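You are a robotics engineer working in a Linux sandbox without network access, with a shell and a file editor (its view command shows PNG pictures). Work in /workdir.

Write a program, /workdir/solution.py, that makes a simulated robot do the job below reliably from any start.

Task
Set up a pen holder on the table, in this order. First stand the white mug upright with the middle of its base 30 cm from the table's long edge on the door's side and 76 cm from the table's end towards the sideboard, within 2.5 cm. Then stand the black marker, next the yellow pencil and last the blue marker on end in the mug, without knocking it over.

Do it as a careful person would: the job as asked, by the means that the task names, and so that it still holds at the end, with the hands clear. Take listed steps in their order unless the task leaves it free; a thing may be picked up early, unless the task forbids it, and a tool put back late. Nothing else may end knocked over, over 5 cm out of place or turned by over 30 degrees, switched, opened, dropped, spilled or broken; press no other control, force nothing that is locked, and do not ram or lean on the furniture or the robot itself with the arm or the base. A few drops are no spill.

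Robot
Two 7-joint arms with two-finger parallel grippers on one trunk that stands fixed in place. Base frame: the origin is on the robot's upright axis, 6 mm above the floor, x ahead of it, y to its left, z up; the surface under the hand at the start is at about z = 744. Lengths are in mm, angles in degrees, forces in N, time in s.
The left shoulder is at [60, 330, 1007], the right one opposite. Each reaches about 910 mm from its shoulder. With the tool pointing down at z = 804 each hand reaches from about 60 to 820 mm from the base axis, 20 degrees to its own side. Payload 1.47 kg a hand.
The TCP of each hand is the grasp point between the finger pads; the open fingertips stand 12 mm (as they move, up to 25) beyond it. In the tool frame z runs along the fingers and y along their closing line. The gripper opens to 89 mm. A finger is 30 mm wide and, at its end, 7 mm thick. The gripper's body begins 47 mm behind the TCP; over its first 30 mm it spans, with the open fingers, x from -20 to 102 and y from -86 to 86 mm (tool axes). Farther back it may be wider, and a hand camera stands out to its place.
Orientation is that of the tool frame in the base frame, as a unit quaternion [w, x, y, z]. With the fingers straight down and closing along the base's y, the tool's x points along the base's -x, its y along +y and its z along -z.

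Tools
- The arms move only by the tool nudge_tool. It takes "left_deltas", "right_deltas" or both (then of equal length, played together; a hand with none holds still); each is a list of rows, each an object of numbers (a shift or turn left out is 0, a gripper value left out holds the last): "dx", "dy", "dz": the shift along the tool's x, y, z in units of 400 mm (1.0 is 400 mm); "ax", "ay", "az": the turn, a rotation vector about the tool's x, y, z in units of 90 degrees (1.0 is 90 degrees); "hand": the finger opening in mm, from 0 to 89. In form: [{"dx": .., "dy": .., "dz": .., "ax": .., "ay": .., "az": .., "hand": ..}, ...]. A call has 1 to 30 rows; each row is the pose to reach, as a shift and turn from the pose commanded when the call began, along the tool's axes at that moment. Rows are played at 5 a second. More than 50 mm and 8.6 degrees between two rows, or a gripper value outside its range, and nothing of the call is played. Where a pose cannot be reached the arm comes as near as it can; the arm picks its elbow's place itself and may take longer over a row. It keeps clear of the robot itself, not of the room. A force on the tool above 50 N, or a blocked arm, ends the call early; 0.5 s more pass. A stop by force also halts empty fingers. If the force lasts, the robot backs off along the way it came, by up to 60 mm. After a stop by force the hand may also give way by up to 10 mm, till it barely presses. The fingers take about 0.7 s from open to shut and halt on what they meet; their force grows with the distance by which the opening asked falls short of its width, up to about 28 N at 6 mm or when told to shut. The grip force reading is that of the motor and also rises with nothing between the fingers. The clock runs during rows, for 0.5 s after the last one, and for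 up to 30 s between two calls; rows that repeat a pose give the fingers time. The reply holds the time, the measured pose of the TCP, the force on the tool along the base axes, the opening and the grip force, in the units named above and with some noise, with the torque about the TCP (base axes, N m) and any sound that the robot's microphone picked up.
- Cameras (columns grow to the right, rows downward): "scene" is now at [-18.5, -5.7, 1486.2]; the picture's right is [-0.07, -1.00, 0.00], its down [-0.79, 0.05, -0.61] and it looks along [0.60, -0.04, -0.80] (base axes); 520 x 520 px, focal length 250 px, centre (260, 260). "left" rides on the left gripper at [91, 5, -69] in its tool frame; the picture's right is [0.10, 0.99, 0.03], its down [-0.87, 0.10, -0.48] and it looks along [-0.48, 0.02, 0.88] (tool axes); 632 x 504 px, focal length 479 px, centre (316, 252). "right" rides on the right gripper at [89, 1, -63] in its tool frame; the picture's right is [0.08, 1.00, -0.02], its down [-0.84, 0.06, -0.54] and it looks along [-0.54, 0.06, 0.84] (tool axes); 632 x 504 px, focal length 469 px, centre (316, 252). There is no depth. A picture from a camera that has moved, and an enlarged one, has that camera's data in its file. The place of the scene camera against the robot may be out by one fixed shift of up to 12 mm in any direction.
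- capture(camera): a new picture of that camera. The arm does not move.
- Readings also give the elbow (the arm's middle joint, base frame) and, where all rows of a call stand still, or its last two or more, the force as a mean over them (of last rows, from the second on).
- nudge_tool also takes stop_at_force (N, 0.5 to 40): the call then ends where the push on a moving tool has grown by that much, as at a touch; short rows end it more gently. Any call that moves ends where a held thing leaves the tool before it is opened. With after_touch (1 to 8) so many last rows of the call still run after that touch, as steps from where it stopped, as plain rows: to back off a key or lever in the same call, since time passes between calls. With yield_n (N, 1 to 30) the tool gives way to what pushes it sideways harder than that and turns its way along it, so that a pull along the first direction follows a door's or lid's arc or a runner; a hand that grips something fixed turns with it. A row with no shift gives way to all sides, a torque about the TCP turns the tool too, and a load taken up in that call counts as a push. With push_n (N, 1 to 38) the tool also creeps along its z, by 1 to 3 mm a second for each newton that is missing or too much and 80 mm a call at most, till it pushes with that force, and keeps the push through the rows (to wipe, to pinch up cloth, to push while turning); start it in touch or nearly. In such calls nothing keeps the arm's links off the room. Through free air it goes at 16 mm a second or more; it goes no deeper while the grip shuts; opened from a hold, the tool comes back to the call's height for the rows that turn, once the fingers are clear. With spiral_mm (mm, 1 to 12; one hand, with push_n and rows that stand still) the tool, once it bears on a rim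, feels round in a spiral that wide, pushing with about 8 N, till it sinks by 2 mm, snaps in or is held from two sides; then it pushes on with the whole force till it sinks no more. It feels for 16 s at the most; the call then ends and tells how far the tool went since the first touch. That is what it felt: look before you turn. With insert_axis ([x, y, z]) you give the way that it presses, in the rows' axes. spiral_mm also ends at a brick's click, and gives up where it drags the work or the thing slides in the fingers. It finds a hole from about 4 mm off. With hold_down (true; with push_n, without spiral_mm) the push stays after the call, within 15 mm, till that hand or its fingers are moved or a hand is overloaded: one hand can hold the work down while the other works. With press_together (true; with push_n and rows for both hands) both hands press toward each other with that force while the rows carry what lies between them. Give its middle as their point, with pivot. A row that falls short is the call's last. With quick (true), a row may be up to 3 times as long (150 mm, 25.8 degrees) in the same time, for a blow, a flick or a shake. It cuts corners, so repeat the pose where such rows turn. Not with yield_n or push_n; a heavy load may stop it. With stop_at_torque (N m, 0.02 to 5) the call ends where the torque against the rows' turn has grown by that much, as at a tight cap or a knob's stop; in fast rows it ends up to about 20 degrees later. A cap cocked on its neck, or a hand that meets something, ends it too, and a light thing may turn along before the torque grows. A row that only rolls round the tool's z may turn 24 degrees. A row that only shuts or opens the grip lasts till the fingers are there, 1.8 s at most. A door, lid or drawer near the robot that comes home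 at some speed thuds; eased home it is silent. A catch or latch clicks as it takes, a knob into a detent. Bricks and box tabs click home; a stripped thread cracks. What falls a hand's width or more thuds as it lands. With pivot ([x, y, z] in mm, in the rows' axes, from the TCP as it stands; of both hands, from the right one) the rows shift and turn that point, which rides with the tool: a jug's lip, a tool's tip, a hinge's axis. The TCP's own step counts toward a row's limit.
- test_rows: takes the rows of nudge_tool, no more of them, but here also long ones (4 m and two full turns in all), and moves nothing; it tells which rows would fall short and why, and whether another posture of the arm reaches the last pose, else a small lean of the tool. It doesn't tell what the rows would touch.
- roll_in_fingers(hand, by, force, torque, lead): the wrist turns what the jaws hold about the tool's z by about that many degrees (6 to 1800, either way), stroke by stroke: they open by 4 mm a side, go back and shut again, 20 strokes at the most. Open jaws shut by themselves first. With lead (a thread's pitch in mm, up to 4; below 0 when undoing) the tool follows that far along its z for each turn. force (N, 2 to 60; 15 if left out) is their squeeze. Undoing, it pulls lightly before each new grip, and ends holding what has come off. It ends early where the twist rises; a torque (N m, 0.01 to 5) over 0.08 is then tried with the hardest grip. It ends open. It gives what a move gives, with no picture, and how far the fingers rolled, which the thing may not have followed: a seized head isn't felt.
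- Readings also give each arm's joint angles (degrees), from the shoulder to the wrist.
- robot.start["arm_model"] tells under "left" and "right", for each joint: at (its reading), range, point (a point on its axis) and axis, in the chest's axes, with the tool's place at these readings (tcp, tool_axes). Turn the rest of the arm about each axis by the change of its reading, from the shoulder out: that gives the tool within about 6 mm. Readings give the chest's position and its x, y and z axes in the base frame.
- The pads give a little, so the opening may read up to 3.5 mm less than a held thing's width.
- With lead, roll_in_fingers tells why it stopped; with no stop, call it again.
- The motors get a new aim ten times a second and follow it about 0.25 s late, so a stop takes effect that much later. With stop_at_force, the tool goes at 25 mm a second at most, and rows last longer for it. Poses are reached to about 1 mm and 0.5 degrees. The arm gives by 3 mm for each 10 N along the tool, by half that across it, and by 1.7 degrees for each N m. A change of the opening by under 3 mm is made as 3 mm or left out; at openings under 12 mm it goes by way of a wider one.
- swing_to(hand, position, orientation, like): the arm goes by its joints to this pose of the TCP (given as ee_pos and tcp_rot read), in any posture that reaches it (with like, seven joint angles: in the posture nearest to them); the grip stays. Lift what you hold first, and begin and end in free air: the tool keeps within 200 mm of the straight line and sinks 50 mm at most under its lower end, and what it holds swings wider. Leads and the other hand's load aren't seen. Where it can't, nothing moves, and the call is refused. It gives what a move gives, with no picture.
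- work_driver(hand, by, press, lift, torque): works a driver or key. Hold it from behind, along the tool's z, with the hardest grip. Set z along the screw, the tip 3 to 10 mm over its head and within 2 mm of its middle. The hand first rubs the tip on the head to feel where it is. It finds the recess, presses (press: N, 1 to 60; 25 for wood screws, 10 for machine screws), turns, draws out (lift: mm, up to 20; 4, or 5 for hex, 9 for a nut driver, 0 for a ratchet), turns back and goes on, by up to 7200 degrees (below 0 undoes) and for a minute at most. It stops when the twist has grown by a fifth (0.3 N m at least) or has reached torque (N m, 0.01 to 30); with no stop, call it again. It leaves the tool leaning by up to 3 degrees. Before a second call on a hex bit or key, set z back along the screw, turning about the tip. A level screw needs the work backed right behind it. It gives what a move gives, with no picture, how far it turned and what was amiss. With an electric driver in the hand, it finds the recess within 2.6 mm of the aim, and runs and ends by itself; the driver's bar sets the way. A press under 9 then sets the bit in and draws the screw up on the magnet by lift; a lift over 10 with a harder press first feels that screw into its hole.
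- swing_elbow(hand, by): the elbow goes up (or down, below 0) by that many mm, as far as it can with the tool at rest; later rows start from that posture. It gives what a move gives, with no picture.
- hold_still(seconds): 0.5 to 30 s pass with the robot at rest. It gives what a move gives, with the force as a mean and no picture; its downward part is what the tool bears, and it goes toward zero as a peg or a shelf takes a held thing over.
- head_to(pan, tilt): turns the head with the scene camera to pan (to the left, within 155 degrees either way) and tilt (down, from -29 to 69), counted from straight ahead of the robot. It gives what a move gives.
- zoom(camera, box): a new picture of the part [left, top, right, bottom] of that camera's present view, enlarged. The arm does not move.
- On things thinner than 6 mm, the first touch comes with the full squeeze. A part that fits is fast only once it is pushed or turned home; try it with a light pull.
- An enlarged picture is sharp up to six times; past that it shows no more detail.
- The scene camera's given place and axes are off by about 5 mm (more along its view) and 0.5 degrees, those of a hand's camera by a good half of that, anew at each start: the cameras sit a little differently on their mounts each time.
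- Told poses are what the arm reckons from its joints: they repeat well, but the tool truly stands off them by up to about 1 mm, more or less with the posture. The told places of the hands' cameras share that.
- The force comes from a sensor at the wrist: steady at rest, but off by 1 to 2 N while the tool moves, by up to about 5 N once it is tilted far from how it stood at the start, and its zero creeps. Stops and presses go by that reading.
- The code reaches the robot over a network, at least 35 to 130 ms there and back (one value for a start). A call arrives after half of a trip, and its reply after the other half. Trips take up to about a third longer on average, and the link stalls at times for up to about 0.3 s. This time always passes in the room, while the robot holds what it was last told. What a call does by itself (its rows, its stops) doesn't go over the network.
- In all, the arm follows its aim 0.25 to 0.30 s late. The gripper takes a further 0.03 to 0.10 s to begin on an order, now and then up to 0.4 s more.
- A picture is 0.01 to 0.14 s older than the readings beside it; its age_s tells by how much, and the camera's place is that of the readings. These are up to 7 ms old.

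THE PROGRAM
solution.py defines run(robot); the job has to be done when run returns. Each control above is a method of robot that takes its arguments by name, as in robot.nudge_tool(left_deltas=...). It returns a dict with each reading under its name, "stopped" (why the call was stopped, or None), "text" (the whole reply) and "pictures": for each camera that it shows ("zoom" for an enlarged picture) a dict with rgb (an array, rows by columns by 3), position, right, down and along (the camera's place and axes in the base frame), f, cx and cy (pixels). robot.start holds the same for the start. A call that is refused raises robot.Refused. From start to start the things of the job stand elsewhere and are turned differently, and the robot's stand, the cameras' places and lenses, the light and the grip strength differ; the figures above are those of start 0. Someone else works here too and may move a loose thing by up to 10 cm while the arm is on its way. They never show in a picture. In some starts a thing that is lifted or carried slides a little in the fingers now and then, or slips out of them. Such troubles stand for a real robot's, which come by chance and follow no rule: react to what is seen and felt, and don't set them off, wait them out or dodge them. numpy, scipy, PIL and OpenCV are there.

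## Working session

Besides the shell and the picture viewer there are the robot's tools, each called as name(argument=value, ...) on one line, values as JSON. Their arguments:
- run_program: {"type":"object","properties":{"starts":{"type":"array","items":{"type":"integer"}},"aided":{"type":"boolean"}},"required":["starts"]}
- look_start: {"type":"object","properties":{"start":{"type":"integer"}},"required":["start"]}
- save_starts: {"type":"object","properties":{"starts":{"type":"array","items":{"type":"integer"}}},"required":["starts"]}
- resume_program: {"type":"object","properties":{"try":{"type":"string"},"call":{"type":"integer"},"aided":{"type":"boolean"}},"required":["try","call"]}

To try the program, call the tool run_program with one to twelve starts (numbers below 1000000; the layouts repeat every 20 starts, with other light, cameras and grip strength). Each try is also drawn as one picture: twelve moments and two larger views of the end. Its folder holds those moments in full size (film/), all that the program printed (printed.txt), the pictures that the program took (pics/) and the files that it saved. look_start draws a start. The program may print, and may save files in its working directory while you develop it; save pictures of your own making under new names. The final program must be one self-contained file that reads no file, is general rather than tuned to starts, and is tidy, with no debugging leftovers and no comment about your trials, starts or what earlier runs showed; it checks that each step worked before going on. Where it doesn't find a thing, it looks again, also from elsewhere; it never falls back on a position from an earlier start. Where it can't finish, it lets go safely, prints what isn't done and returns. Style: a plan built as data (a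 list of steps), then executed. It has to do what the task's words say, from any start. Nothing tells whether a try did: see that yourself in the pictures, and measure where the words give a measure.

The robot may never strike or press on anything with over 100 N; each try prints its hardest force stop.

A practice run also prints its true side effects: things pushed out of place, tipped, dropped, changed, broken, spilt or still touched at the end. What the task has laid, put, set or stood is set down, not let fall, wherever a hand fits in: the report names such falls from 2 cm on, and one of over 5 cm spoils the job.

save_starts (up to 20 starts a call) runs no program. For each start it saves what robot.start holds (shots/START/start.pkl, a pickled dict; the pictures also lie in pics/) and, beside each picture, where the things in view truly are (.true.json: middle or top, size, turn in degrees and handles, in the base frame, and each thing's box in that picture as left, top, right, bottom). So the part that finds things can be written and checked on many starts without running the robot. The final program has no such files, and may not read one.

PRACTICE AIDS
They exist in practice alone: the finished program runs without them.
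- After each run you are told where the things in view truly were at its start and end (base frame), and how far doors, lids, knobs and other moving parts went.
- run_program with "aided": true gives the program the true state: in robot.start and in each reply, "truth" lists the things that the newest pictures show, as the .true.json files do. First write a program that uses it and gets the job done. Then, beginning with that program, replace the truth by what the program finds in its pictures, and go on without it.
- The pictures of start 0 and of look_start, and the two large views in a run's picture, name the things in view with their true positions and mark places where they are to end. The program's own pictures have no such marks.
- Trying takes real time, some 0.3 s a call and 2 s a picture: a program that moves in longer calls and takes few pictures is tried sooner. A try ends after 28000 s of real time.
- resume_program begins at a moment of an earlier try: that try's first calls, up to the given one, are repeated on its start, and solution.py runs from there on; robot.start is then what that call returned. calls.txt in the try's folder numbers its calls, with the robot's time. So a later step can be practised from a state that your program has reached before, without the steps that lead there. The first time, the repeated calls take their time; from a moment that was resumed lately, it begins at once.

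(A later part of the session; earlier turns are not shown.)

```bash
cd /workdir && ls . dev parts runs && wc -l parts/* && cat parts/0_head.py parts/1_vision.py
```

```text
.:
dev
parts
pics
runs
shots
solution.py
start0

dev:
base.py
build.sh
clean.sh
creep.py
crop.py
data.py
ed.py
ends.py
exp_pencil.py
good_022.py
good_025.py
held.py
kin.py
lean.py
lg.sh
lib0.py
lint.py
m1.png
m2.png
mont.py
mugz.py
pen2.py
pv.py
rel.py
sb.sh
sol.py
sumr.py
t1.py
t10.py
t11.py
t12.py
t2.py
t20.py
t21.py
t22.py
t23.py
t24.py
t25.py
t26.py
t27.py
t28.py
t29.py
t3.py
t4.py
t5.py
t6.py
t7.py
t8.py
t9.py
tail.py
vw.py
x1.py
x2.py

parts:
0_head.py
1_vision.py
2_arm.py
3_scene.py
4_steps.py
5_plan.py

runs:
002_start2
003_start0
004_start0
004_start1
004_start2
004_start3
004_start4
004_start5
004_start6
004_start7
004_start8
004_start9
005_start0
006_start0
007_start0
008_start0
009_start0
010_start1
010_start2
010_start3
010_start4
010_start5
010_start6
010_start7
011_start10
011_start11
011_start12
011_start13
011_start14
011_start15
011_start16
011_start17
011_start18
011_start19
011_start8
011_start9
012_start11
012_start15
012_start16
012_start17
012_start18
012_start19
012_start6
012_start9
013_start0
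013_start1
013_start11
013_start2
013_start3
013_start4
013_start5
013_start7
014_start3
015_start28
015_start30
015_start32
015_start33
015_start34
015_start36
016_start1
016_start10
017_start29
017_start30
017_start34
017_start35
017_start36
017_start37
017_start38
017_start39
018_start40
018_start41
018_start42
018_start43
018_start44
018_start45
018_start46
018_start47
018_start48
018_start49
019_start48
020_start48
021_start48
022_start43
022_start50
022_start51
022_start52
022_start53
022_start54
022_start55
022_start56
022_start57
022_start58
022_start59
023_start51
023_start53
023_start55
024_start50
024_start53
024_start56
025_start60
025_start61
025_start62
025_start63
025_start64
025_start65
025_start66
025_start67
025_start68
025_start69
  123 parts/0_head.py
  413 parts/1_vision.py
  260 parts/2_arm.py
  253 parts/3_scene.py
  551 parts/4_steps.py
   48 parts/5_plan.py
 1648 total
"""Set up a pen holder: stand the mug on its place, then stand three pens in it.

The robot stands at the table's long edge on the door's side, with the sideboard to its right.
Lengths are in mm and angles in degrees; places are in the base frame unless said otherwise.
"""
import copy
from collections import Counter
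from contextlib import contextmanager
from dataclasses import dataclass
from functools import partial
from itertools import chain, product
from typing import Callable

import cv2
import numpy as np
from scipy import ndimage
from scipy.spatial.transform import Rotation

# ---------------------------------------------------------------- the job and its things

FROM_EDGE = 300.0
FROM_END = 760.0
TABLE_HEIGHT_ABOUT = 748.0
TABLE_HEIGHT_SPREAD = 25.0

MUG_HEIGHT = 80.0
MUG_FLOOR = 4.0
MUG_INNER = 39.0
MUG_LIP = 41.5
MUG_OUTER = 43.0
HANDLE_REACH = 75.0


@dataclass(frozen=True)
class Pen:
    """`light_part` counts from the middle towards the head, which is the cap or the point.

    `lanes` are the azimuths at which the pen best leans on the mug's rim to leave the others room.
    `wobble` is the drawback of standing it on its head, on which it rolls more easily.
    """
    name: str
    colour: str
    length: float
    radius: float
    light_part: tuple
    lanes: tuple
    lean: float
    wobble: float


BLACK_MARKER = Pen("black marker", "black", 135.0, 8.7, (-59.0, 20.0), lanes=(0,), lean=9.0, wobble=6.0)
PENCIL = Pen("yellow pencil", "yellow", 172.0, 3.7, (-86.0, 86.0), lanes=(180,), lean=7.0, wobble=12.0)
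BLUE_MARKER = Pen("blue marker", "blue", 135.0, 8.7, (-59.0, 20.0), lanes=(90, -90), lean=9.0, wobble=6.0)
PENS = (BLACK_MARKER, PENCIL, BLUE_MARKER)


@dataclass
class PenPose:
    middle: np.ndarray
    to_head: np.ndarray

    def ends(self, pen):
        return self.middle + np.outer([-0.5, 0.5], pen.length * self.to_head)


# ---------------------------------------------------------------- geometry

UP = np.array([0.0, 0.0, 1.0])


def norm(vector):
    return np.linalg.norm(vector, axis=-1)


def unit(vector):
    return vector / norm(vector)[..., None]


def level(azimuth):
    """The level unit vector(s) at this angle from straight ahead."""
    angle = np.radians(azimuth)
    return np.stack([np.cos(angle), np.sin(angle), np.zeros_like(angle)], axis=-1)


def azimuth_of(vector):
    return np.degrees(np.arctan2(vector[1], vector[0]))


def at_height(point, z):
    return np.array([point[0], point[1], z], float)


def turn(axis, angle):
    return cv2.Rodrigues(np.asarray(axis, float) * np.radians(angle))[0]


def grid(origin, row_axis, rows, column_axis, columns):
    """A flat lattice of points, as an array of rows by columns by 3."""
    return (origin + np.multiply.outer(rows, row_axis)[:, None]
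            + np.multiply.outer(columns, column_axis)[None])


def robust_fit(terms, values, tolerance):
    """Linear least squares that shrugs off outliers; gives the weights and the residuals."""
    residuals = values - np.median(values)
    for slack in (4, 3, 2, 1, 1, 1):
        trust = 1 / (1 + (residuals / (slack * tolerance)) ** 2)
        weights = np.linalg.lstsq(terms * trust[:, None], values * trust, rcond=None)[0]
        residuals = values - terms @ weights
    return weights, residuals


def best_fit(score, low, high):
    """The best parameters between `low` and `high`, by a random search that narrows down."""
    random = np.random.default_rng(0)
    trials = random.uniform(low, high, (8000, len(low)))
    for spread in (0.06, 0.04, 0.025, 0.015, 0.008, 0.004):
        leaders = trials[np.argsort(score(trials))[-50:]]
        scatter = random.normal(0, spread * np.subtract(high, low), (25, *leaders.shape))
        trials = np.vstack([leaders, *np.clip(leaders + scatter, low, high)])
    return trials[score(trials).argmax()]


# ---------------------------------------------------------------- seeing

# Weights on the logarithms of red, green and blue. Differences of these between two spots
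# hardly depend on the exposure or on the colour of the light.
LIGHTNESS = np.array([0.5, 0.5, 0.0], np.float32)
PALENESS = np.array([0.0, 0.7, 0.3], np.float32)
BLUENESS = np.array([-1.0, 0.0, 1.0], np.float32)
YELLOWNESS = np.array([0.0, 1.0, -1.0], np.float32)
YELLOW_NOT_BROWN = np.array([-1.0, 2.0, -1.0], np.float32)


class View:
    """A picture with its camera. What it does not show reads as NaN."""

    def __init__(self, picture):
        self.image = np.log(cv2.GaussianBlur(picture["rgb"].astype(np.float32), (0, 0), 0.6) + 12)
        self.position = np.array(picture["position"], float)
        self.axes = np.array([picture[name] for name in ("right", "down", "along")], float)
        self.focal = picture["f"]
        self.centre = np.array([picture["cx"], picture["cy"]]) - 0.5

    def pixels(self, points):
        seen = (points - self.position) @ self.axes.T
        return self.centre + self.focal * seen[..., :2] / np.maximum(seen[..., 2:], 1.0)

    def along_ray(self, point, z):
        """The point at height `z` that shows in the same pixel."""
        ray = point - self.position
        return self.position + ray * (z - self.position[2]) / ray[2]

    def hide(self, corners):
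        """Blanks what lies behind the convex body with these corners."""
        outline = cv2.convexHull(np.clip(self.pixels(corners), -9999, 9999).astype(np.int32))
        cover = cv2.fillConvexPoly(np.zeros(self.image.shape[:2], np.uint8), outline, 1)
        self.image[cover > 0] = np.nan

    def hide_post(self, foot, height, radius):
        ring = foot + radius * level(np.arange(0, 360, 30))
        self.hide(np.vstack([ring, ring + height * UP]))

    def colours(self, lattice):
        return cv2.remap(self.image, self.pixels(lattice).astype(np.float32), None,
                         cv2.INTER_LINEAR, borderValue=(np.nan,) * 3)


def evidence(contrast, full):
    """Maps a contrast to 0..1, where `full` or more counts as 1 and the unseen as 0."""
    return np.clip(np.nan_to_num(contrast) / full, 0, 1)


def usual_colour(colours):
    """The median of those colours that are seen."""
    return np.ma.median(np.ma.masked_invalid(colours.reshape(-1, 3)), axis=0).filled(np.nan)


def rise(values, span, axis=-1):
    """By how much the values grow from `span` samples before to `span` samples after."""
    kernel = np.zeros(2 * span + 1)
    kernel[[0, -1]] = -1, 1
    return np.nan_to_num(ndimage.correlate1d(values, kernel, axis=axis, mode="nearest"))


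def picture_shift(first, second, around):
    """How far the wood's grain lies in the second view from where it is in the first; or None."""
    step, margin = 0.5, 50
    span = np.arange(-90.0, 90.0, step)
    grains = []
    for view in (first, second):
        shade = view.colours(grid(around, level(0), span, level(90), span)) @ LIGHTNESS
        grains.append(np.nan_to_num(cv2.GaussianBlur(shade, (0, 0), 2) - cv2.GaussianBlur(shade, (0, 0), 9)))
    match = cv2.matchTemplate(grains[1], grains[0][margin:-margin, margin:-margin], cv2.TM_CCOEFF_NORMED)
    peak = np.array(np.unravel_index(match.argmax(), match.shape))
    DEBUG.append(("shift", match.max(), (peak - margin) * step))
    return np.r_[(peak - margin) * step, 0] if match.max() > 0.5 else None


def edge_support(views, origin, outward, offsets, stations):
    """For each offset along `outward`: the length over which dark wood gives way to light floor."""
    lattice = grid(origin, outward, offsets, np.cross(UP, outward), stations)
    votes = [evidence(rise(view.colours(lattice) @ PALENESS, 2, axis=0) - 0.08, 0.2) for view in views]
    votes = ndimage.uniform_filter1d(np.max(votes, axis=0), 3, axis=0)
    return votes.sum(axis=1) * (stations[1] - stations[0])


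def find_table_corner(views, table_z):
    """Where the near edge meets the right end, and the direction across the table; or None."""
    origin = np.array([400.0, 0.0, table_z])
    offsets = np.arange(-180.0, 180.0, 2.0)
    lines = []
    for azimuth in np.arange(-15, 15.1, 0.25):
        support = edge_support(views, origin, -level(azimuth), offsets, np.arange(-500.0, 900.0, 6.0))
        lines.append((support.max(), azimuth, offsets[support.argmax()]))
    length, azimuth, offset = max(lines)
    if length < 400:
        return None
    across, along = level(azimuth), level(azimuth - 90)
    on_edge = origin - offset * across
    offsets = np.arange(450.0, 1100.0, 2.0)
    support = edge_support(views, on_edge, along, offsets, np.arange(50.0, 290.0, 3.0))
    if support.max() < 110:
        return None
    return on_edge + offsets[support.argmax()] * along, across


def light_bars(view, centre, reach, pen):
    """The likeliest middles and azimuths of bars that have the size of the pen's light part."""
    step = 2.0
    length = round((pen.light_part[1] - pen.light_part[0]) / step)
    inner, outer = int(0.5 * pen.radius / step), round((1.25 * pen.radius + 4) / step)
    along_bar = np.r_[np.full(6, -0.3 / 6), np.zeros(2), np.full(length, 1 / length),
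                      np.zeros(2), np.full(6, -0.3 / 6)]
    span = np.arange(-reach - pen.length / 2, reach + pen.length / 2, step)
    flat = view.colours(grid(centre, level(90), span, level(0), span)) @ LIGHTNESS
    pivot = (-span[0] / step,) * 2
    bars = []
    for azimuth in range(0, 180, 3):
        shade = cv2.warpAffine(flat, cv2.getRotationMatrix2D(pivot, azimuth, 1), flat.shape,
                               borderValue=np.nan)
        ridge = (np.minimum(np.roll(shade, inner, 0), np.roll(shade, -inner, 0))
                 - np.fmax(np.roll(shade, outer, 0), np.roll(shade, -outer, 0)))
        score = cv2.filter2D(evidence(ridge, 0.45), -1, along_bar[None])
        for _ in range(3):
            row, column = np.unravel_index(score.argmax(), score.shape)
            middle = centre + span[row] * level(azimuth + 90) + span[column] * level(azimuth)
            bars.append((score[row, column], middle, azimuth))
            cv2.circle(score, (int(column), int(row)), 10, 0, -1)
    distinct = []
    for score, middle, azimuth in sorted(bars, key=lambda bar: -bar[0]):
        if score > 0.45 and all(norm(middle - other) > 16 for other, _ in distinct):
            distinct.append((middle, azimuth))
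    return distinct[:6]


def facing(view, middle, direction):
    """The unit vector across a bar that points most nearly at the camera."""
    to_camera = view.position - middle
    return unit(to_camera - (to_camera @ direction) * direction)


def prominence(colours, pen):
    """High on a pen and low on wood; about the same on a pencil's glaring and its shaded faces."""
    if pen is not PENCIL:
        return np.exp(colours @ LIGHTNESS)
    contrast = (colours - usual_colour(colours)) @ (LIGHTNESS + 0.6 * YELLOW_NOT_BROWN)
    return np.tanh(np.maximum(contrast, 0) / 0.7)


def fit_bar_axis(view, middle, azimuth, pen):
    """Centres the axis between the bar's sides; also gives the share of it that has such sides."""
    half = 0.42 * (pen.light_part[1] - pen.light_part[0])
    stations, offsets = np.linspace(-half, half, 30), np.arange(-15.0, 15.1, 0.25)
    for _ in range(2):
        across = level(azimuth + 90) / facing(view, middle, level(azimuth))[2]
        colours = view.colours(grid(middle, level(azimuth), stations, across, offsets))
        slope = rise(prominence(colours, pen), 4)
        right = offsets[np.argmax(slope * (abs(offsets + pen.radius) < 5), axis=1)]
        left = offsets[np.argmin(slope * (abs(offsets - pen.radius) < 5), axis=1)]
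        (shift, skew), residuals = robust_fit(np.c_[np.ones(30), stations], (left + right) / 2, 0.5)
        middle = middle + shift * across
        azimuth = azimuth_of(level(azimuth) + skew * across)
    sound = (abs(residuals) < 1.3) & (abs(left - right - 2 * pen.radius) < 4.5)
    DEBUG.append(("width", np.median(left - right), sound.mean()))
    return middle, level(azimuth), sound.mean()


def fit_bar_ends(view, middle, direction, pen):
    """Centres the bar between its ends; gives None if these are not seen.

    One end is enough for the pencil, whose pale eraser is lost against a light background.
    """
    half = (pen.light_part[1] - pen.light_part[0]) / 2
    stations = np.arange(-half - 25, half + 25, 0.5)
    front = facing(view, middle, direction)
    lines = grid(middle + 0.9 * pen.radius * front, np.cross(front, direction),
                 pen.radius * np.linspace(-0.5, 0.5, 5), direction, stations)
    shade = view.colours(lines).mean(axis=0) @ (LIGHTNESS if pen is PENCIL else LIGHTNESS - 0.5 * BLUENESS)
    slope = ndimage.uniform_filter1d(np.clip(rise(shade, 4), -0.6, 0.6), 7)
    misfit = abs(stations[None] - stations[:, None] - 2 * half) / (2 * half)
    score = slope[:, None] - slope[None] - 2 * misfit - 9 * (misfit > 0.1)
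    first, last = np.unravel_index(score.argmax(), score.shape)
    weaker, stronger = sorted([slope[first], -slope[last]])
    DEBUG.append(("ends", weaker, stronger, stations[last] - stations[first]))
    if weaker < 0.1 and not (pen is PENCIL and stronger > 0.35):
        return None
    return middle + direction * (stations[first] + stations[last]) / 2


def cross_section(view, middle, direction, start, end, offsets):
    """The colours across a bar, averaged along it from `start` to `end`."""
    across = np.cross(facing(view, middle, direction), direction)
    lattice = grid(middle, direction, np.linspace(start, end, 24), across, offsets)
    return np.ma.masked_invalid(view.colours(lattice)).mean(axis=0).filled(np.nan)


def read_marker(view, middle, direction, pen):
    """How well the cap beside a white barrel has this marker's colour, and where it lies."""
    half = (pen.light_part[1] - pen.light_part[0]) / 2
    offsets = np.arange(-16.0, 16.1, 1.0)
    core = abs(offsets) <= 7
    barrel = cross_section(view, middle, direction, -30, 30, offsets)[core].mean(axis=0)
    ends = []
    for way in (direction, -direction):
        section = cross_section(view, middle, way, half + 17, half + 41, offsets)
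        cap = section[core]
        flanks = np.array([section[:4].mean(axis=0), section[-4:].mean(axis=0)])
        shading = abs((cap[None] - flanks[:, None]) @ LIGHTNESS).mean(axis=1)
        stands_out = np.fmin.reduce(shading + 2 * (cap.mean(axis=0) - flanks) @ BLUENESS)
        blueness = np.sort((cap - barrel) @ BLUENESS)[-7:].mean()
        darkness = np.median((barrel - cap) @ LIGHTNESS)
        ends.append((np.nan_to_num(stands_out), blueness, darkness, way))
    (bare, *_), (capped, blueness, darkness, way) = sorted(ends, key=lambda end: end[0])
    DEBUG.append(("cap", bare, capped, blueness, darkness))
    if capped < max(0.15, bare + 0.1) or darkness + blueness < 0.55 or blueness < -0.25:
        return 0.0, way
    blue_not_black = blueness - 0.3 * darkness - 0.25
    return (blue_not_black if pen.colour == "blue" else min(-blue_not_black, 0.25)), way


def read_pencil(view, middle, direction, pen):
    """How yellow all of a thin bar is against its ferrule, and where its point lies."""
    skin = middle + pen.radius * facing(view, middle, direction)

    def yellowness(way, start, end):
        """Taken from the yellower half of the width, as a face may glare."""
        section = cross_section(view, skin, way, start, end, np.linspace(-2.5, 2.5, 6))
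        return np.sort(section @ YELLOWNESS)[3:].mean()

    body = min(yellowness(direction, start, start + 25) for start in (-50, -25, 0, 25))
    ends = []
    for way in (direction, -direction):
        neck = yellowness(way, 62, 70)
        bluntness = cross_section(view, skin, way, 76, 82, [-2.5, 2.5]).mean(axis=0) @ LIGHTNESS
        ends.append((neck - bluntness, neck, way))
    (_, ferrule, _), (_, neck, way) = sorted(ends, key=lambda end: end[0])
    DEBUG.append(("pencil", body, body - min(ferrule, neck), abs(ends[0][0] - ends[1][0])))
    return body - max(min(ferrule, neck) + 0.04, 0.02), way


def find_pen(pen, view, around, reach, on_end=False):
    """The pose of this pen where it lies, or stands `on_end`, within `reach` of `around`; or None."""
    read = read_pencil if pen is PENCIL else read_marker
    centre = around + (pen.length / 2 if on_end else pen.radius) * UP
    best, best_match = None, 0.0
    for middle, azimuth in light_bars(view, centre, reach, pen):
        middle, direction, soundness = fit_bar_axis(view, middle, azimuth, pen)
        DEBUG.append(("bar", middle.round(), soundness))
        likely = soundness > 0.82
        if on_end:
            # It looks like a bar that points away from the camera, and may be foreshortened.
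            likely = soundness > 0.4 and abs(direction @ level(azimuth_of(middle - view.position))) > 0.995
            direction = UP
        middle = fit_bar_ends(view, middle, direction, pen) if likely else None
        if middle is not None:
            match, to_head = read(view, middle, direction, pen)
            if match > best_match:
                offset = np.mean(pen.light_part) * to_head
                best = PenPose(view.along_ray(middle, (centre + offset)[2]) - offset, to_head)
                best_match = match + 0.05
                DEBUG.append(("best", soundness, *DEBUG[-1][1:]))
    return best


def track_pen(view, pen, pose):
    """Refines a lying pen's pose in a close view; gives None if it no longer lies there."""
    offset = np.mean(pen.light_part)
    expected = pose.middle + offset * pose.to_head
    middle, direction, soundness = fit_bar_axis(view, expected, azimuth_of(pose.to_head), pen)
    centred = fit_bar_ends(view, middle, direction, pen)
    DEBUG.append(("track", soundness, middle - expected, centred is not None and centred - middle))
    if soundness < 0.55 or direction @ pose.to_head < np.cos(np.radians(6)):
        return None
    return PenPose((middle if centred is None else centred) - offset * direction, direction)


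def fit_rim(view, centre):
    """Fits a circle to the inner edge of the mug's blue rim: its centre, radius and seen share."""
    rays, radii = level(np.arange(0, 360, 4)), np.arange(MUG_LIP - 6, MUG_LIP + 6, 0.25)
    for _ in range(3):
        slope = rise(view.colours(centre + rays[:, None] * radii[:, None]) @ LIGHTNESS, 4)
        seen = slope.min(axis=1) < -0.12
        if seen.sum() < 20:
            return centre, 0.0, 0.0
        edge = radii[slope.argmin(axis=1)][seen]
        (radius, *shift), residuals = robust_fit(np.c_[np.ones(len(edge)), rays[seen, :2]], edge, 0.5)
        centre = centre + np.r_[shift, 0]
    return centre, radius, np.sum(abs(residuals) < 1.2) / len(rays)


def find_mug(view, around, reach):
    """The middle of the base of the upright mug within `reach` of `around`; or None."""
    step = 1.0
    span = np.arange(-reach - MUG_OUTER, reach + MUG_OUTER, step)
    lattice = grid(around + MUG_HEIGHT * UP, level(0), span, level(90), span)
    flat = view.colours(lattice)
    flat = np.dstack([-flat @ LIGHTNESS, 2 * flat @ BLUENESS])
    score = np.zeros(flat.shape[:2])
    for ray in level(np.arange(0, 360, 15))[:, :2]:
        rim, wall = (np.roll(flat, tuple(-np.round(ray * radius / step).astype(int)), (0, 1))
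                     for radius in (MUG_LIP + 1.5, MUG_LIP - 3))
        score += evidence((rim - wall).min(axis=2), 0.4) / 24
    best, best_match = None, 0.95
    for _ in range(3):
        row, column = np.unravel_index(score.argmax(), score.shape)
        centre, radius, share = fit_rim(view, lattice[row, column])
        in_view = np.isfinite(view.colours(centre + MUG_LIP * level(np.arange(0, 360, 4))[None])).mean()
        match = (score[row, column] + share) / max(in_view, 0.6)
        DEBUG.append(("mug", score[row, column], radius, share, in_view, match))
        if match > best_match and abs(radius - MUG_LIP) < 3:
            best, best_match = at_height(centre, around[2]), match
        cv2.circle(score, (int(column), int(row)), 20, 0, -1)
    return best


def find_handle(view, mug):
    """The azimuth of the mug's handle in a view from above."""
    azimuths = np.arange(0, 360, 3)
    radii = np.linspace(MUG_OUTER + 10, HANDLE_REACH - 7, 10)
    lattice = mug + 0.8 * MUG_HEIGHT * UP + level(azimuths)[:, None] * radii[:, None]
    shade = np.nan_to_num(view.colours(lattice) @ PALENESS).min(axis=1)
    return float(azimuths[ndimage.uniform_filter1d(shade, 3, mode="wrap").argmax()])


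def looks(colour, tint):
    """How much colours, given as their tint against white, look like the named one (0..1)."""
    lightness, blueness = tint @ LIGHTNESS, tint @ BLUENESS
    if colour == "white":
        return evidence(lightness + 0.5, 0.6) * evidence(0.45 - abs(blueness), 0.15)
    if colour == "black":
        return evidence(0.1 - lightness, 0.5) * evidence(0.45 - abs(blueness - 0.1), 0.2)
    if colour == "blue":
        return evidence(blueness - 0.3, 0.25)
    return evidence(tint @ YELLOW_NOT_BROWN - 0.15, 0.2)


def pen_likeness(view, mug, pen, middles, to_heads):
    """How well a view of the mug shows the pen in each of many poses: its shape, and its paint."""
    stations = np.linspace(-0.48, 0.48, 24) * pen.length
    coloured = abs(stations) < 68 if pen is PENCIL else stations != np.clip(stations, *pen.light_part)
    axis = middles[:, None] + stations[:, None] * to_heads[:, None]
    across = unit(np.cross(view.position - middles, to_heads))
    offsets = [np.cross(to_heads, across) * 0.9 * pen.radius]
    offsets += [across * side * (pen.radius + margin) for margin in (-1.7, 2) for side in (1, -1)]
    lattice = axis[:, :, None] + np.stack(offsets, axis=1)[:, None]
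    span = np.linspace(-26, 26, 15)
    white = usual_colour(view.colours(grid(mug + MUG_HEIGHT * UP, level(0), span, level(90), span)))
    tint = view.colours(lattice.reshape(len(axis), -1, 3)).reshape(lattice.shape) - white
    skin, contrast = tint[:, :, 0], tint[:, :, 1:3] - tint[:, :, 3:]
    outline = evidence(norm(contrast) + abs(contrast @ BLUENESS), 0.5)
    outline = (outline.mean(axis=2) + outline.min(axis=2)) / 2
    paint = looks(pen.colour, skin)
    likeness = np.where(coloured, paint, 1 - paint if pen is PENCIL else looks("white", skin))
    likeness *= 0.25 + 0.75 * outline
    sight = view.position - axis
    depth = mug[2] + MUG_HEIGHT - axis[..., 2]
    at_rim = axis + sight * (depth / sight[..., 2])[..., None]
    likeness[(depth > 0) & (norm((at_rim - mug)[..., :2]) > MUG_INNER)] = 0.45
    # What stands out of the mug tells more than what is in its shade.
    return np.array([np.average(likeness, 1, np.where(depth < 0, 1, 0.35)),
                     np.average(paint, 1, (coloured & (depth < 0)) + 1e-6)])


def find_standing_pen(views, mug, pen):
    """The foot and the top of the pen where it stands in the mug; or None."""
    def ends(trials):
        foot, at_rim = (np.c_[xy / np.maximum(norm(xy), 1)[:, None] * (MUG_INNER + 1 - pen.radius),
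                              np.full(len(xy), z)]
                        for xy, z in ((trials[:, :2], MUG_FLOOR), (trials[:, 2:4], MUG_HEIGHT)))
        return mug + foot, mug + foot + pen.length * unit(at_rim - foot)

    def likeness(trials):
        foot, top = ends(trials)
        to_head = np.sign(trials[:, 4:]) * unit(top - foot)
        return np.mean([pen_likeness(view, mug, pen, (foot + top) / 2, to_head) for view in views], axis=0)

    best = best_fit(lambda trials: [1, 0.25] @ likeness(trials), [-1] * 5, [1] * 5)[None]
    DEBUG.append(("standing", pen.name, *likeness(best)[:, 0], *(np.vstack(ends(best)) - mug).round()))
    shape, paint = likeness(best)[:, 0]
    return np.vstack(ends(best)) if shape > 0.55 and shape + paint > 1 else None


def find_held_pen(view, mug, pen, pinch, hinge, ends):
    """The foot and the top of a held pen: `ends` unless it has visibly swung; None if it is far off."""
    to_foot = unit(ends[0] - ends[1])
    arm = (ends.mean(axis=0) - pinch) @ to_foot

    def poses(trials):
        along = level(trials[:, 0]) @ [to_foot, np.cross(hinge, to_foot), hinge]
        return pinch + (arm + trials[:, 1:2]) * along + trials[:, 2:3] * np.cross(hinge, along), along

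    def likeness(trials):
        middles, along = poses(trials)
        return pen_likeness(view, mug, pen, middles, np.sign(trials[:, 3:]) * along)[0]

    fits = np.array([best_fit(likeness, [-12, -8, -5, -1], [12, 12, 5, 1]),
                     best_fit(likeness, [-120, -60, -5, -1], [45, 12, 5, 1])])
    near, far = likeness(fits)
    DEBUG.append(("heldfit", fits[:, :3].round(1).tolist(), near, far))
    if near < max(0.27, far - 0.12):
        return None
    if abs(fits[0, 0]) < 3.5:
        return ends
    middle, along = (values[0] for values in poses(fits * [1, 0, 1, 1]))
    return middle + np.outer([0.5, -0.5], pen.length * along)


def mug_has_moved(view, mug):
    """Whether a view in which the mug may be partly hidden speaks against its being there."""
    found = find_mug(view, mug, 110)
    if found is not None:
        return norm(found - mug) > 7
    return fit_rim(view, mug + MUG_HEIGHT * UP)[2] < 0.15
```

```bash
cd /workdir && cat parts/2_arm.py parts/3_scene.py
```

```text
# ---------------------------------------------------------------- the robot

FINGERTIP = 25.0
TOUCH_FORCE = 3.0
# The gripper's shape as balls (x, y, z, radius) in the tool's frame; a finger's y counts from its pad.
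FINGER_BALLS = [*((x, 3.5, z, 4) for x in (-11, 0, 11) for z in (21, 12)),
                (-7, 8, -2, 9), (7, 8, -2, 9), (0, 18, -20, 17), (0, 25, -45, 20)]
HAND_BALLS = [(0, 20, -82, 36), (0, -20, -82, 36), (25, 0, -66, 19), (55, 0, -82, 20), (60, 0, -115, 25),
              (0, 0, -125, 44), (0, 0, -175, 44), (0, 0, -235, 55)]


class Setback(Exception):
    """A step did not go as planned; it may be tried again."""


class Mishap(Setback):
    """A setback by chance, which says little against the way the step was tried."""


class Refusal(Setback):
    """The robot did not take a call, and nothing has moved."""


def tool_axes(heading, slant):
    """Fingers down, then raised by `slant` towards `heading`; the camera is on that side."""
    ahead, (cos, sin, _) = level(heading), level(slant)
    x, z = cos * ahead + sin * UP, sin * ahead - cos * UP
    return np.column_stack([x, np.cross(z, x), z])


class Kinematics:
    """The kinematics of one arm."""

    LEVER = 300.0

    def __init__(self, start, name):
        model = start["arm_model"][name]
        chest, chest_axes = np.array(start["chest position"]), np.array(start["chest axes"])
        self.rest = np.array(model["at"])
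        self.points = np.array(model["point"]) @ chest_axes + chest
        self.axes = unit(np.array(model["axis"]) @ chest_axes)
        self.tcp = np.array(model["tcp"]) @ chest_axes + chest
        self.tool = Rotation.from_matrix((np.array(model["tool_axes"]) @ chest_axes).T).as_matrix()
        self.low, self.high = (np.array(model["range"]) + [8, -8]).T
        # The elbow stays a little bent, and the wrist does not fold the camera onto the forearm.
        self.low[3], self.low[5], self.high[5] = 18, -40, 140

    def bearing(self, point):
        """The azimuth from the shoulder to a point."""
        return azimuth_of(point - self.points[0])

    def forward(self, joints):
        """The tool's place and axes, and each joint's point and axis."""
        rotation, shift = np.eye(3), np.zeros(3)
        points, axes = np.zeros((7, 3)), np.zeros((7, 3))
        for i in range(7):
            points[i], axes[i] = rotation @ self.points[i] + shift, rotation @ self.axes[i]
            rotation = rotation @ turn(self.axes[i], joints[i] - self.rest[i])
            shift = points[i] - rotation @ self.points[i]
        return rotation @ self.tcp + shift, rotation @ self.tool, points, axes

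    def solve(self, place, tool, seed):
        """Joint angles near `seed` for a pose, with the upper arm hardly twisted; or None."""
        joints = np.array(seed, float)
        for _ in range(40):
            at, turned, points, axes = self.forward(joints)
            error = np.r_[place - at, self.LEVER * cv2.Rodrigues(tool @ turned.T)[0].ravel()]
            jacobian = np.vstack([np.cross(axes, at - points).T, self.LEVER * axes.T])
            pull = np.clip(joints, self.low, self.high) - joints
            stiffness = np.where(pull != 0, 3600.0, 0.0)
            pull[2], stiffness[2] = -joints[2], 16.0
            change = np.degrees(np.linalg.solve(
                jacobian.T @ jacobian + np.diag(stiffness + 4 + 0.3 * error @ error),
                jacobian.T @ error + stiffness * np.radians(pull)))
            if abs(change).max() < 0.1:
                break
            joints += change * min(1.0, 20 / abs(change).max())
        in_range = (joints > self.low - 3).all() and (joints < self.high + 3).all()
        return joints if in_range and norm(error) < 2 else None

    def shifted(self, joints, place):
        """A like posture with the tool at `place`, or nearer by as much as keeps the elbow bent."""
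        outward = level(self.bearing(place))
        for shortfall in (0, 35, 70, 120, 180):
            found = self.solve(place - shortfall * outward, self.forward(joints)[1], joints)
            if found is not None and found[3] > 32:
                return found
        return joints

    def postures(self, place, tool):
        """The distinct elbow-up postures that reach a pose."""
        to_wrist = place - 240 * tool[:, 2] - self.points[0]
        found = []
        for forearm_twist in (0, 90, -90) if norm(to_wrist) < 730 else ():
            seed = np.array([azimuth_of(to_wrist) * np.sign(self.axes[0, 2]), 10, 0, 100,
                             forearm_twist, 55, 0])
            _, turned, _, axes = self.forward(seed)
            seed[6] = azimuth_of([turned[:, 1] @ tool[:, 1], np.cross(turned[:, 1], tool[:, 1]) @ axes[6]])
            joints = self.solve(place, tool, seed)
            if joints is not None and all(abs(joints - other).max() > 10 for other in found):
                found.append(joints)
        return found


def strain(joints):
    """How awkward a posture is: twisted, stretched, with a straight wrist or near a limit."""
    _, _, upper, elbow, forearm, wrist, roll = joints
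    excess = [abs(upper), 45 - elbow, elbow - 160, abs(forearm) - 115, 20 - wrist, abs(roll) - 115]
    return 0.2 * np.maximum(excess, 0).sum()


class Link:
    """Passes calls on to the robot and keeps its newest readings."""

    def __init__(self, robot):
        self.robot = robot
        self.readings = dict(robot.start)

    def call(self, control, **arguments):
        try:
            reply = getattr(self.robot, control)(**arguments)
        except self.robot.Refused as refusal:
            raise Refusal(f"{control} was refused: {refusal}") from refusal
        self.readings.update(reply)
        return reply


class Hand:
    """One arm with its gripper and camera."""

    def __init__(self, link, name):
        self.link, self.name = link, name
        self.side = 1 if name == "left" else -1
        self.arm = Kinematics(link.readings, name)
        self.load = None
        view = View(link.readings["pictures"][name])
        self.lens = self.axes.T @ (view.position - self.place)
        self.lens_axes = Rotation.from_matrix(self.axes.T @ view.axes.T).as_matrix()
        self.lens_error = np.zeros(3)

    def reading(self, what):
        return np.array(self.link.readings[f"{self.name}_{what}"], float)

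    @property
    def place(self):
        return self.reading("ee_pos")

    @property
    def axes(self):
        return Rotation.from_quat(np.roll(self.reading("tcp_rot"), -1)).as_matrix()

    @property
    def joints(self):
        return self.reading("joint angles")

    @property
    def opening(self):
        return float(self.reading("gripper_width"))

    def move(self, control, **arguments):
        """Makes a move and sees that the load is still held; tells whether it was stopped."""
        stopped = self.link.call(control, **arguments)["stopped"]
        if self.load is not None and self.opening < 2:
            name, self.load = self.load.name, None
            raise Mishap(f"the {name} has slipped out of the fingers")
        return bool(stopped)

    def glide(self, place, axes=None, step=25.0, stop_at_force=None, opening=None):
        """Moves the tool in a straight line by `step` a row; tells whether it was stopped."""
        shift = self.axes.T @ (place - self.place)
        twist = np.zeros(3)
        if axes is not None:
            twist = Rotation.from_matrix(self.axes.T @ axes).as_rotvec(degrees=True)
        count = int(np.clip(np.ceil(max(norm(shift) / step, norm(twist) / 5)), 1, 30))
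        whole = np.r_[shift / 400, twist / 90]
        rows = []
        for share in np.arange(1, count + 1) / count:
            rows.append(dict(zip(("dx", "dy", "dz", "ax", "ay", "az"), (share * whole).tolist())))
            if opening is not None:
                rows[-1]["hand"] = float(self.opening + share * (opening - self.opening))
        guard = {} if stop_at_force is None else {"stop_at_force": stop_at_force}
        return self.move("nudge_tool", **{f"{self.name}_deltas": rows}, **guard)

    def swing(self, joints):
        """Goes to a posture by the joints, or else in short lines; tells whether it got there."""
        place, axes, _, _ = self.arm.forward(joints)
        orientation = np.roll(Rotation.from_matrix(axes).as_quat(), 1)
        try:
            stopped = self.move("swing_to", hand=self.name, position=place.tolist(),
                                orientation=orientation.tolist(), like=joints.tolist())
        except Refusal:
            DEBUG.append(("REFUSED", self.name, self.joints.tolist(), place.tolist(), orientation.tolist(), joints.tolist()))
            stopped = any(self.glide(*self.arm.forward(between)[:2])
                          for between in np.linspace(self.joints, joints, 5)[1:])
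        return not stopped and norm(self.place - place) < 15

    def grip(self, opening):
        if abs(opening - self.opening) > 2:
            self.link.call("nudge_tool", **{f"{self.name}_deltas": [{"hand": float(opening)}] * 3})

    def take(self, load, width):
        """Shuts the fingers on a load that should hold them about `width` apart."""
        before = self.opening
        self.grip(0)
        if abs(self.opening - width) > 4.5:
            if self.opening > 2:
                self.grip(before)
            raise Setback(f"the fingers did not get hold of the {load.name}")
        self.load = load

    def let_go(self, opening):
        self.grip(opening)
        self.load = None

    def in_base(self, points):
        return self.place + np.asarray(points) @ self.axes.T

    def in_tool(self, points):
        return (np.asarray(points) - self.place) @ self.axes

    def look(self):
        """A picture from the hand's camera, with the fingers blanked."""
        view = View(self.link.call("capture", camera=self.name)["pictures"][self.name])
        view.position += self.axes @ self.lens_error
        profile = [(-1, FINGERTIP + 2), (9, FINGERTIP + 2), (34, -12), (44, -45), (-1, -45)]
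        for side in (1, -1):
            view.hide(self.in_base([(x, side * (self.opening / 2 + y), z)
                                    for y, z in profile for x in (-18, 18)]))
        return view

    def body(self, joints, opening, load=None):
        """Balls (x, y, z, radius) that fill the fingers, the hand, the forearm and the load."""
        place, axes, points, _ = self.arm.forward(joints)
        fingers = [(x, side * (opening / 2 + y), z, r) for x, y, z, r in FINGER_BALLS for side in (1, -1)]
        camera = (*(self.lens - 12 * self.lens_axes[:, 2]), 27)
        balls = np.array([*fingers, *HAND_BALLS, camera, *(() if load is None else load.balls())])
        balls[:, :3] = place + balls[:, :3] @ axes.T
        forearm = np.c_[np.linspace(points[3], points[5], 5), np.full(5, 70.0)]
        return np.vstack([balls, forearm])


@dataclass
class Load:
    """What a hand holds: a round thing whose `ends` are its foot and its top in the tool's frame."""
    name: str
    ends: np.ndarray
    radius: float

    @property
    def slant(self):
        """The tool's slant at which the load lies level."""
        x, _, z = self.ends[0] - self.ends[1]
        return np.degrees(np.arctan2(z, x))

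    def balls(self):
        foot, top = self.ends
        inset = self.radius * unit(top - foot)
        return np.c_[np.linspace(foot + inset, top - inset, 16), np.full(16, self.radius)]


# ---------------------------------------------------------------- the workplace

SEARCH_REACH = 300.0
CLEARANCE = 30.0
FAILURE_COST = 12.0


class Clutter:
    """A map of where the table is not bare."""

    CELL = 3.0

    def __init__(self, corner, across):
        self.cells = grid(corner, across, np.arange(12.0, 600.0, self.CELL),
                          np.cross(UP, across), np.arange(30.0, 1480.0, self.CELL))
        self.covered = np.zeros(self.cells.shape[:2], bool)

    def update(self, view):
        colours = view.colours(self.cells)
        seen = np.isfinite(colours[..., 0])
        if seen.any():
            unlike_wood = colours - np.median(colours[seen], axis=0)
            thing = (unlike_wood @ PALENESS > 0.62) | (unlike_wood @ BLUENESS > 0.7)
            self.covered[seen] = ndimage.binary_opening(thing, np.ones((2, 2)))[seen]

    def erase(self, start, end, radius):
        along = np.clip((self.cells - start) @ (end - start) / max(norm(end - start) ** 2, 1), 0, 1)
        self.covered &= norm((self.cells - start - along[..., None] * (end - start))[..., :2]) > radius

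    def posts(self):
        """Upright posts (x, y, top, radius) over the clutter; wider things are taken as taller."""
        depth = ndimage.distance_transform_edt(self.covered) * self.CELL
        spine = self.covered & (depth > ndimage.maximum_filter(depth, 3) - 0.9 * self.CELL)
        radius = depth[spine]
        height = np.interp(radius, [0, 18, 50], [0, 32, 130])
        return np.c_[self.cells[spine] + np.outer(height, UP), radius]


def gap(balls, posts):
    """The least distance between any of the balls and any of the posts."""
    beside = norm(balls[:, None, :2] - posts[None, :, :2]) - posts[:, 3]
    above = balls[:, None, 2] - posts[:, 2]
    distance = np.hypot(np.maximum(beside, 0), np.maximum(above, 0)) + np.maximum(beside, above).clip(max=0)
    return (distance - balls[:, 3:]).min(initial=np.inf)


def roominess(room, enough):
    """The merit of having this much room; the last few millimetres count most."""
    return np.minimum(room, enough) + 2 * np.minimum(room, 5)


def lowest_point(balls):
    return (balls[:, 2] - balls[:, 3]).min()


class Workplace:
    """The robot, what it knows of the table, and its ways to move and look about there."""

    def __init__(self, robot):
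        self.link = Link(robot)
        self.hands = self.left, self.right = Hand(self.link, "left"), Hand(self.link, "right")
        self.table_z = TABLE_HEIGHT_ABOUT
        self.goal = self.across = self.clutter = None
        self.measured = False
        self.head_error = np.zeros(3)
        self.mug = self.handle = None
        self.lying = {}  # the poses of the pens on the table
        self.standing = {}  # the feet and tops of the pens in the mug, counted from its base
        self.lifted = set()
        self.failures = Counter()

    @contextmanager
    def on_trial(self, choice):
        """Holds a setback against a grip or another choice, so that the next try differs."""
        try:
            yield
        except Setback as setback:
            self.failures[choice] += 0.2 if isinstance(setback, Mishap) else 1
            raise

    def on_table(self, x, y):
        return np.array([x, y, self.table_z], float)

    def beside_goal(self, beyond, to_left):
        return self.goal + beyond * self.across + to_left * np.cross(UP, self.across)

    def from_edge(self, points):
        return FROM_EDGE + (points - self.goal) @ self.across

    def handle_posts(self):
        reaches = () if self.mug is None or self.handle is None else (50, 59, 68)
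        posts = [(*(self.mug + MUG_HEIGHT * UP + reach * level(self.handle)), 8) for reach in reaches]
        return np.reshape(posts, (-1, 4))

    def mug_posts(self):
        rays = () if self.mug is None else level(np.arange(0, 360, 10))
        posts = [(*(self.mug + MUG_HEIGHT * UP + (MUG_INNER + MUG_OUTER) / 2 * ray), 3) for ray in rays]
        return np.vstack([*posts, self.handle_posts()])

    def pen_posts(self):
        posts = [np.c_[self.mug + np.linspace(foot, top, 16), np.full(16, pen.radius)]
                 for pen, (foot, top) in self.standing.items() if self.mug is not None]
        return np.vstack([np.zeros((0, 4)), *posts])

    def clutter_posts(self):
        return np.zeros((0, 4)) if self.clutter is None else self.clutter.posts()

    def posts(self):
        return np.vstack([self.clutter_posts(), self.mug_posts(), self.pen_posts()])

    def headroom(self, hand, joints, posts):
        balls = hand.body(joints, hand.opening, hand.load)
        return min(gap(balls, posts), lowest_point(balls) - self.table_z)

    def route(self, hand, target):
        """Postures that lead to `target` along the lowest way that keeps clear of everything."""
        start, posts = hand.joints, self.posts()
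        here, there = hand.arm.forward(start)[0], hand.arm.forward(target)[0]
        tightest_end = min(self.headroom(hand, joints, posts) for joints in (start, target))

        def room_at(joints):
            """Straight above its ends, the way may be as tight as these are."""
            above_end = norm((hand.arm.forward(joints)[0] - [here, there])[:, :2]).min() < 12
            return self.headroom(hand, joints, posts) + above_end * max(CLEARANCE + 4 - tightest_end, 0)

        legs = int(max(abs(target - start).max() / 70, norm(there - here) / 330)) + 1
        best, best_room = None, 0.0
        for lift in (0, 40, 80, 120, 160, 200, 230, 260, 300, 350):
            lowest = min(here[2], there[2]) + lift
            stops = [start]
            for share in np.linspace(0, 1, legs + 1):
                joints, place = start + share * (target - start), here + share * (there - here)
                if 0 < share < 1 or place[2] < lowest - 5:
                    stops.append(hand.arm.shifted(joints, at_height(place, max(place[2], lowest))))
            stops.append(target)
            room = min(room_at(joints) for one, other in zip(stops, stops[1:])
                       for joints in np.linspace(one, other, 11)[1:])
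            if room > best_room:
                best, best_room = stops[1:], room
            if room >= CLEARANCE:
                break
        DEBUG.append(("route", hand.name, lift, legs, tightest_end, best_room))
        if best is None:
            raise Setback(f"the {hand.name} arm has no clear way")
        return best

    def travel(self, hand, target):
        for joints in self.route(hand, target):
            if abs(joints - hand.joints).max() > 1 and not hand.swing(joints):
                raise Setback(f"the {hand.name} arm was stopped on its way")

    def go_to(self, hand, place, axes):
        postures = hand.arm.postures(place, axes)
        if not postures:
            raise Setback(f"a place is out of the {hand.name} arm's reach")
        self.travel(hand, min(postures, key=strain))

    def park(self, *hands):
        """Takes arms to their own sides, out of the other's way and of the head camera's view."""
        for hand in hands:
            place = self.on_table(280, 600 * hand.side) + 310 * UP
            if norm(place - hand.place) > 40:
                self.go_to(hand, place, tool_axes(50 * hand.side, 0))

    def other(self, hand):
        return self.left if hand is self.right else self.right

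    def nearest_hand(self, point):
        return self.left if point[1] > 0 else self.right

    def look_at(self, hand, point, height=330.0, twist=0.0):
        """A picture of a point of the table from above it, or as nearly so as the arm reaches."""
        self.park(self.other(hand))
        outward = hand.arm.bearing(point)
        for shortfall in (0, 60, 120, 180, 260):
            lens = point + height * UP - shortfall * level(outward)
            along = unit(point - 0.14 * height * level(outward) - lens)
            right = unit(np.cross(along, level(outward)))
            lens_axes = turn(UP, twist) @ np.column_stack([right, np.cross(along, right), along])
            axes = lens_axes @ hand.lens_axes.T
            if hand.arm.postures(lens - axes @ hand.lens, axes):
                break
        self.go_to(hand, lens - axes @ hand.lens, axes)
        hand.grip(89)
        return hand.look()

    def head_views(self, points, width):
        """Enlarged pictures of the head camera, each showing about `width` round a point."""
        whole = View(self.link.call("capture", camera="scene")["pictures"]["scene"])
        size, views = whole.image.shape[0], []
        for point in points:
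            half = whole.focal * width / 2 / ((point - whole.position) @ whole.axes[2])
            middle = np.clip(whole.pixels(point), half, size - half)
            box = np.r_[middle - half, middle + half].astype(int).tolist()
            views.append(View(self.link.call("zoom", camera="scene", box=box)["pictures"]["zoom"]))
            views[-1].position += self.head_error
        return views

    def head_view_of_mug(self):
        return self.head_views([self.mug + 120 * UP], 330)[0]

    def note_clutter(self, view):
        """Maps what a view shows on the table, but for the mug, whose shape is known."""
        view = copy.deepcopy(view)
        if self.mug is not None:
            view.hide_post(self.mug, MUG_HEIGHT, HANDLE_REACH + 10 if self.handle is None else MUG_OUTER + 6)
            for x, y, top, radius in np.vstack([self.mug_posts(), self.pen_posts()]):
                view.hide_post(self.on_table(x, y), top - self.table_z, radius + 8)
        self.clutter.update(view)

    def overview(self):
        """The head camera's views of the table with the arms aside, each with its middle."""
        self.park(*self.hands)
        points = [self.beside_goal(-70, offset) for offset in (0, 370, -370)]
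        return list(zip(self.head_views(points, 680), points))

    def sights(self):
        """Views of the table, each with its middle: the head camera's, then those of the hands."""
        yield from self.overview()
        for offsets in product((-170, 60), (0, 260, 500, -260, -500)):
            point = self.beside_goal(*offsets)
            yield self.look_at(self.nearest_hand(point), point, 420), point

    def search(self, name, find, confirm, last_seen):
        """Looks for a thing where it was last seen and then all over, till a close look confirms it."""
        finds = (find(view, middle, SEARCH_REACH) for view, middle in self.sights())
        for seen in chain([last_seen], finds):
            confirmed = None if seen is None else confirm(seen)
            if confirmed is not None:
                return confirmed
        raise Setback(f"the {name} is not to be seen")

    def find_lying(self, pen, view, around, reach):
        """The pose of a pen on the table, leaving out what is in the mug or past the edge; or None."""
        if self.mug is not None:
            view = copy.deepcopy(view)
            view.hide_post(self.mug, MUG_HEIGHT, MUG_OUTER)
        lying = find_pen(pen, view, around, reach)
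        return lying if lying is not None and self.from_edge(lying.middle) > 10 else None

    def bare_spot(self, hand, around, spread, room, posts, easy_reach=640):
        """The point near `around` within easy reach that has most room, of which `room` is enough."""
        span = np.linspace(-spread, spread, 15)
        spots = grid(around, self.across, span, np.cross(UP, self.across), span).reshape(-1, 3)

        def merit(spot):
            reach = norm((spot - hand.arm.points[0])[:2])
            return (min(gap(np.r_[spot, 0][None], posts), self.from_edge(spot), room)
                    - abs(reach - np.clip(reach, 380, easy_reach)) - 0.05 * norm(spot - around))

        return max(spots, key=merit)
```

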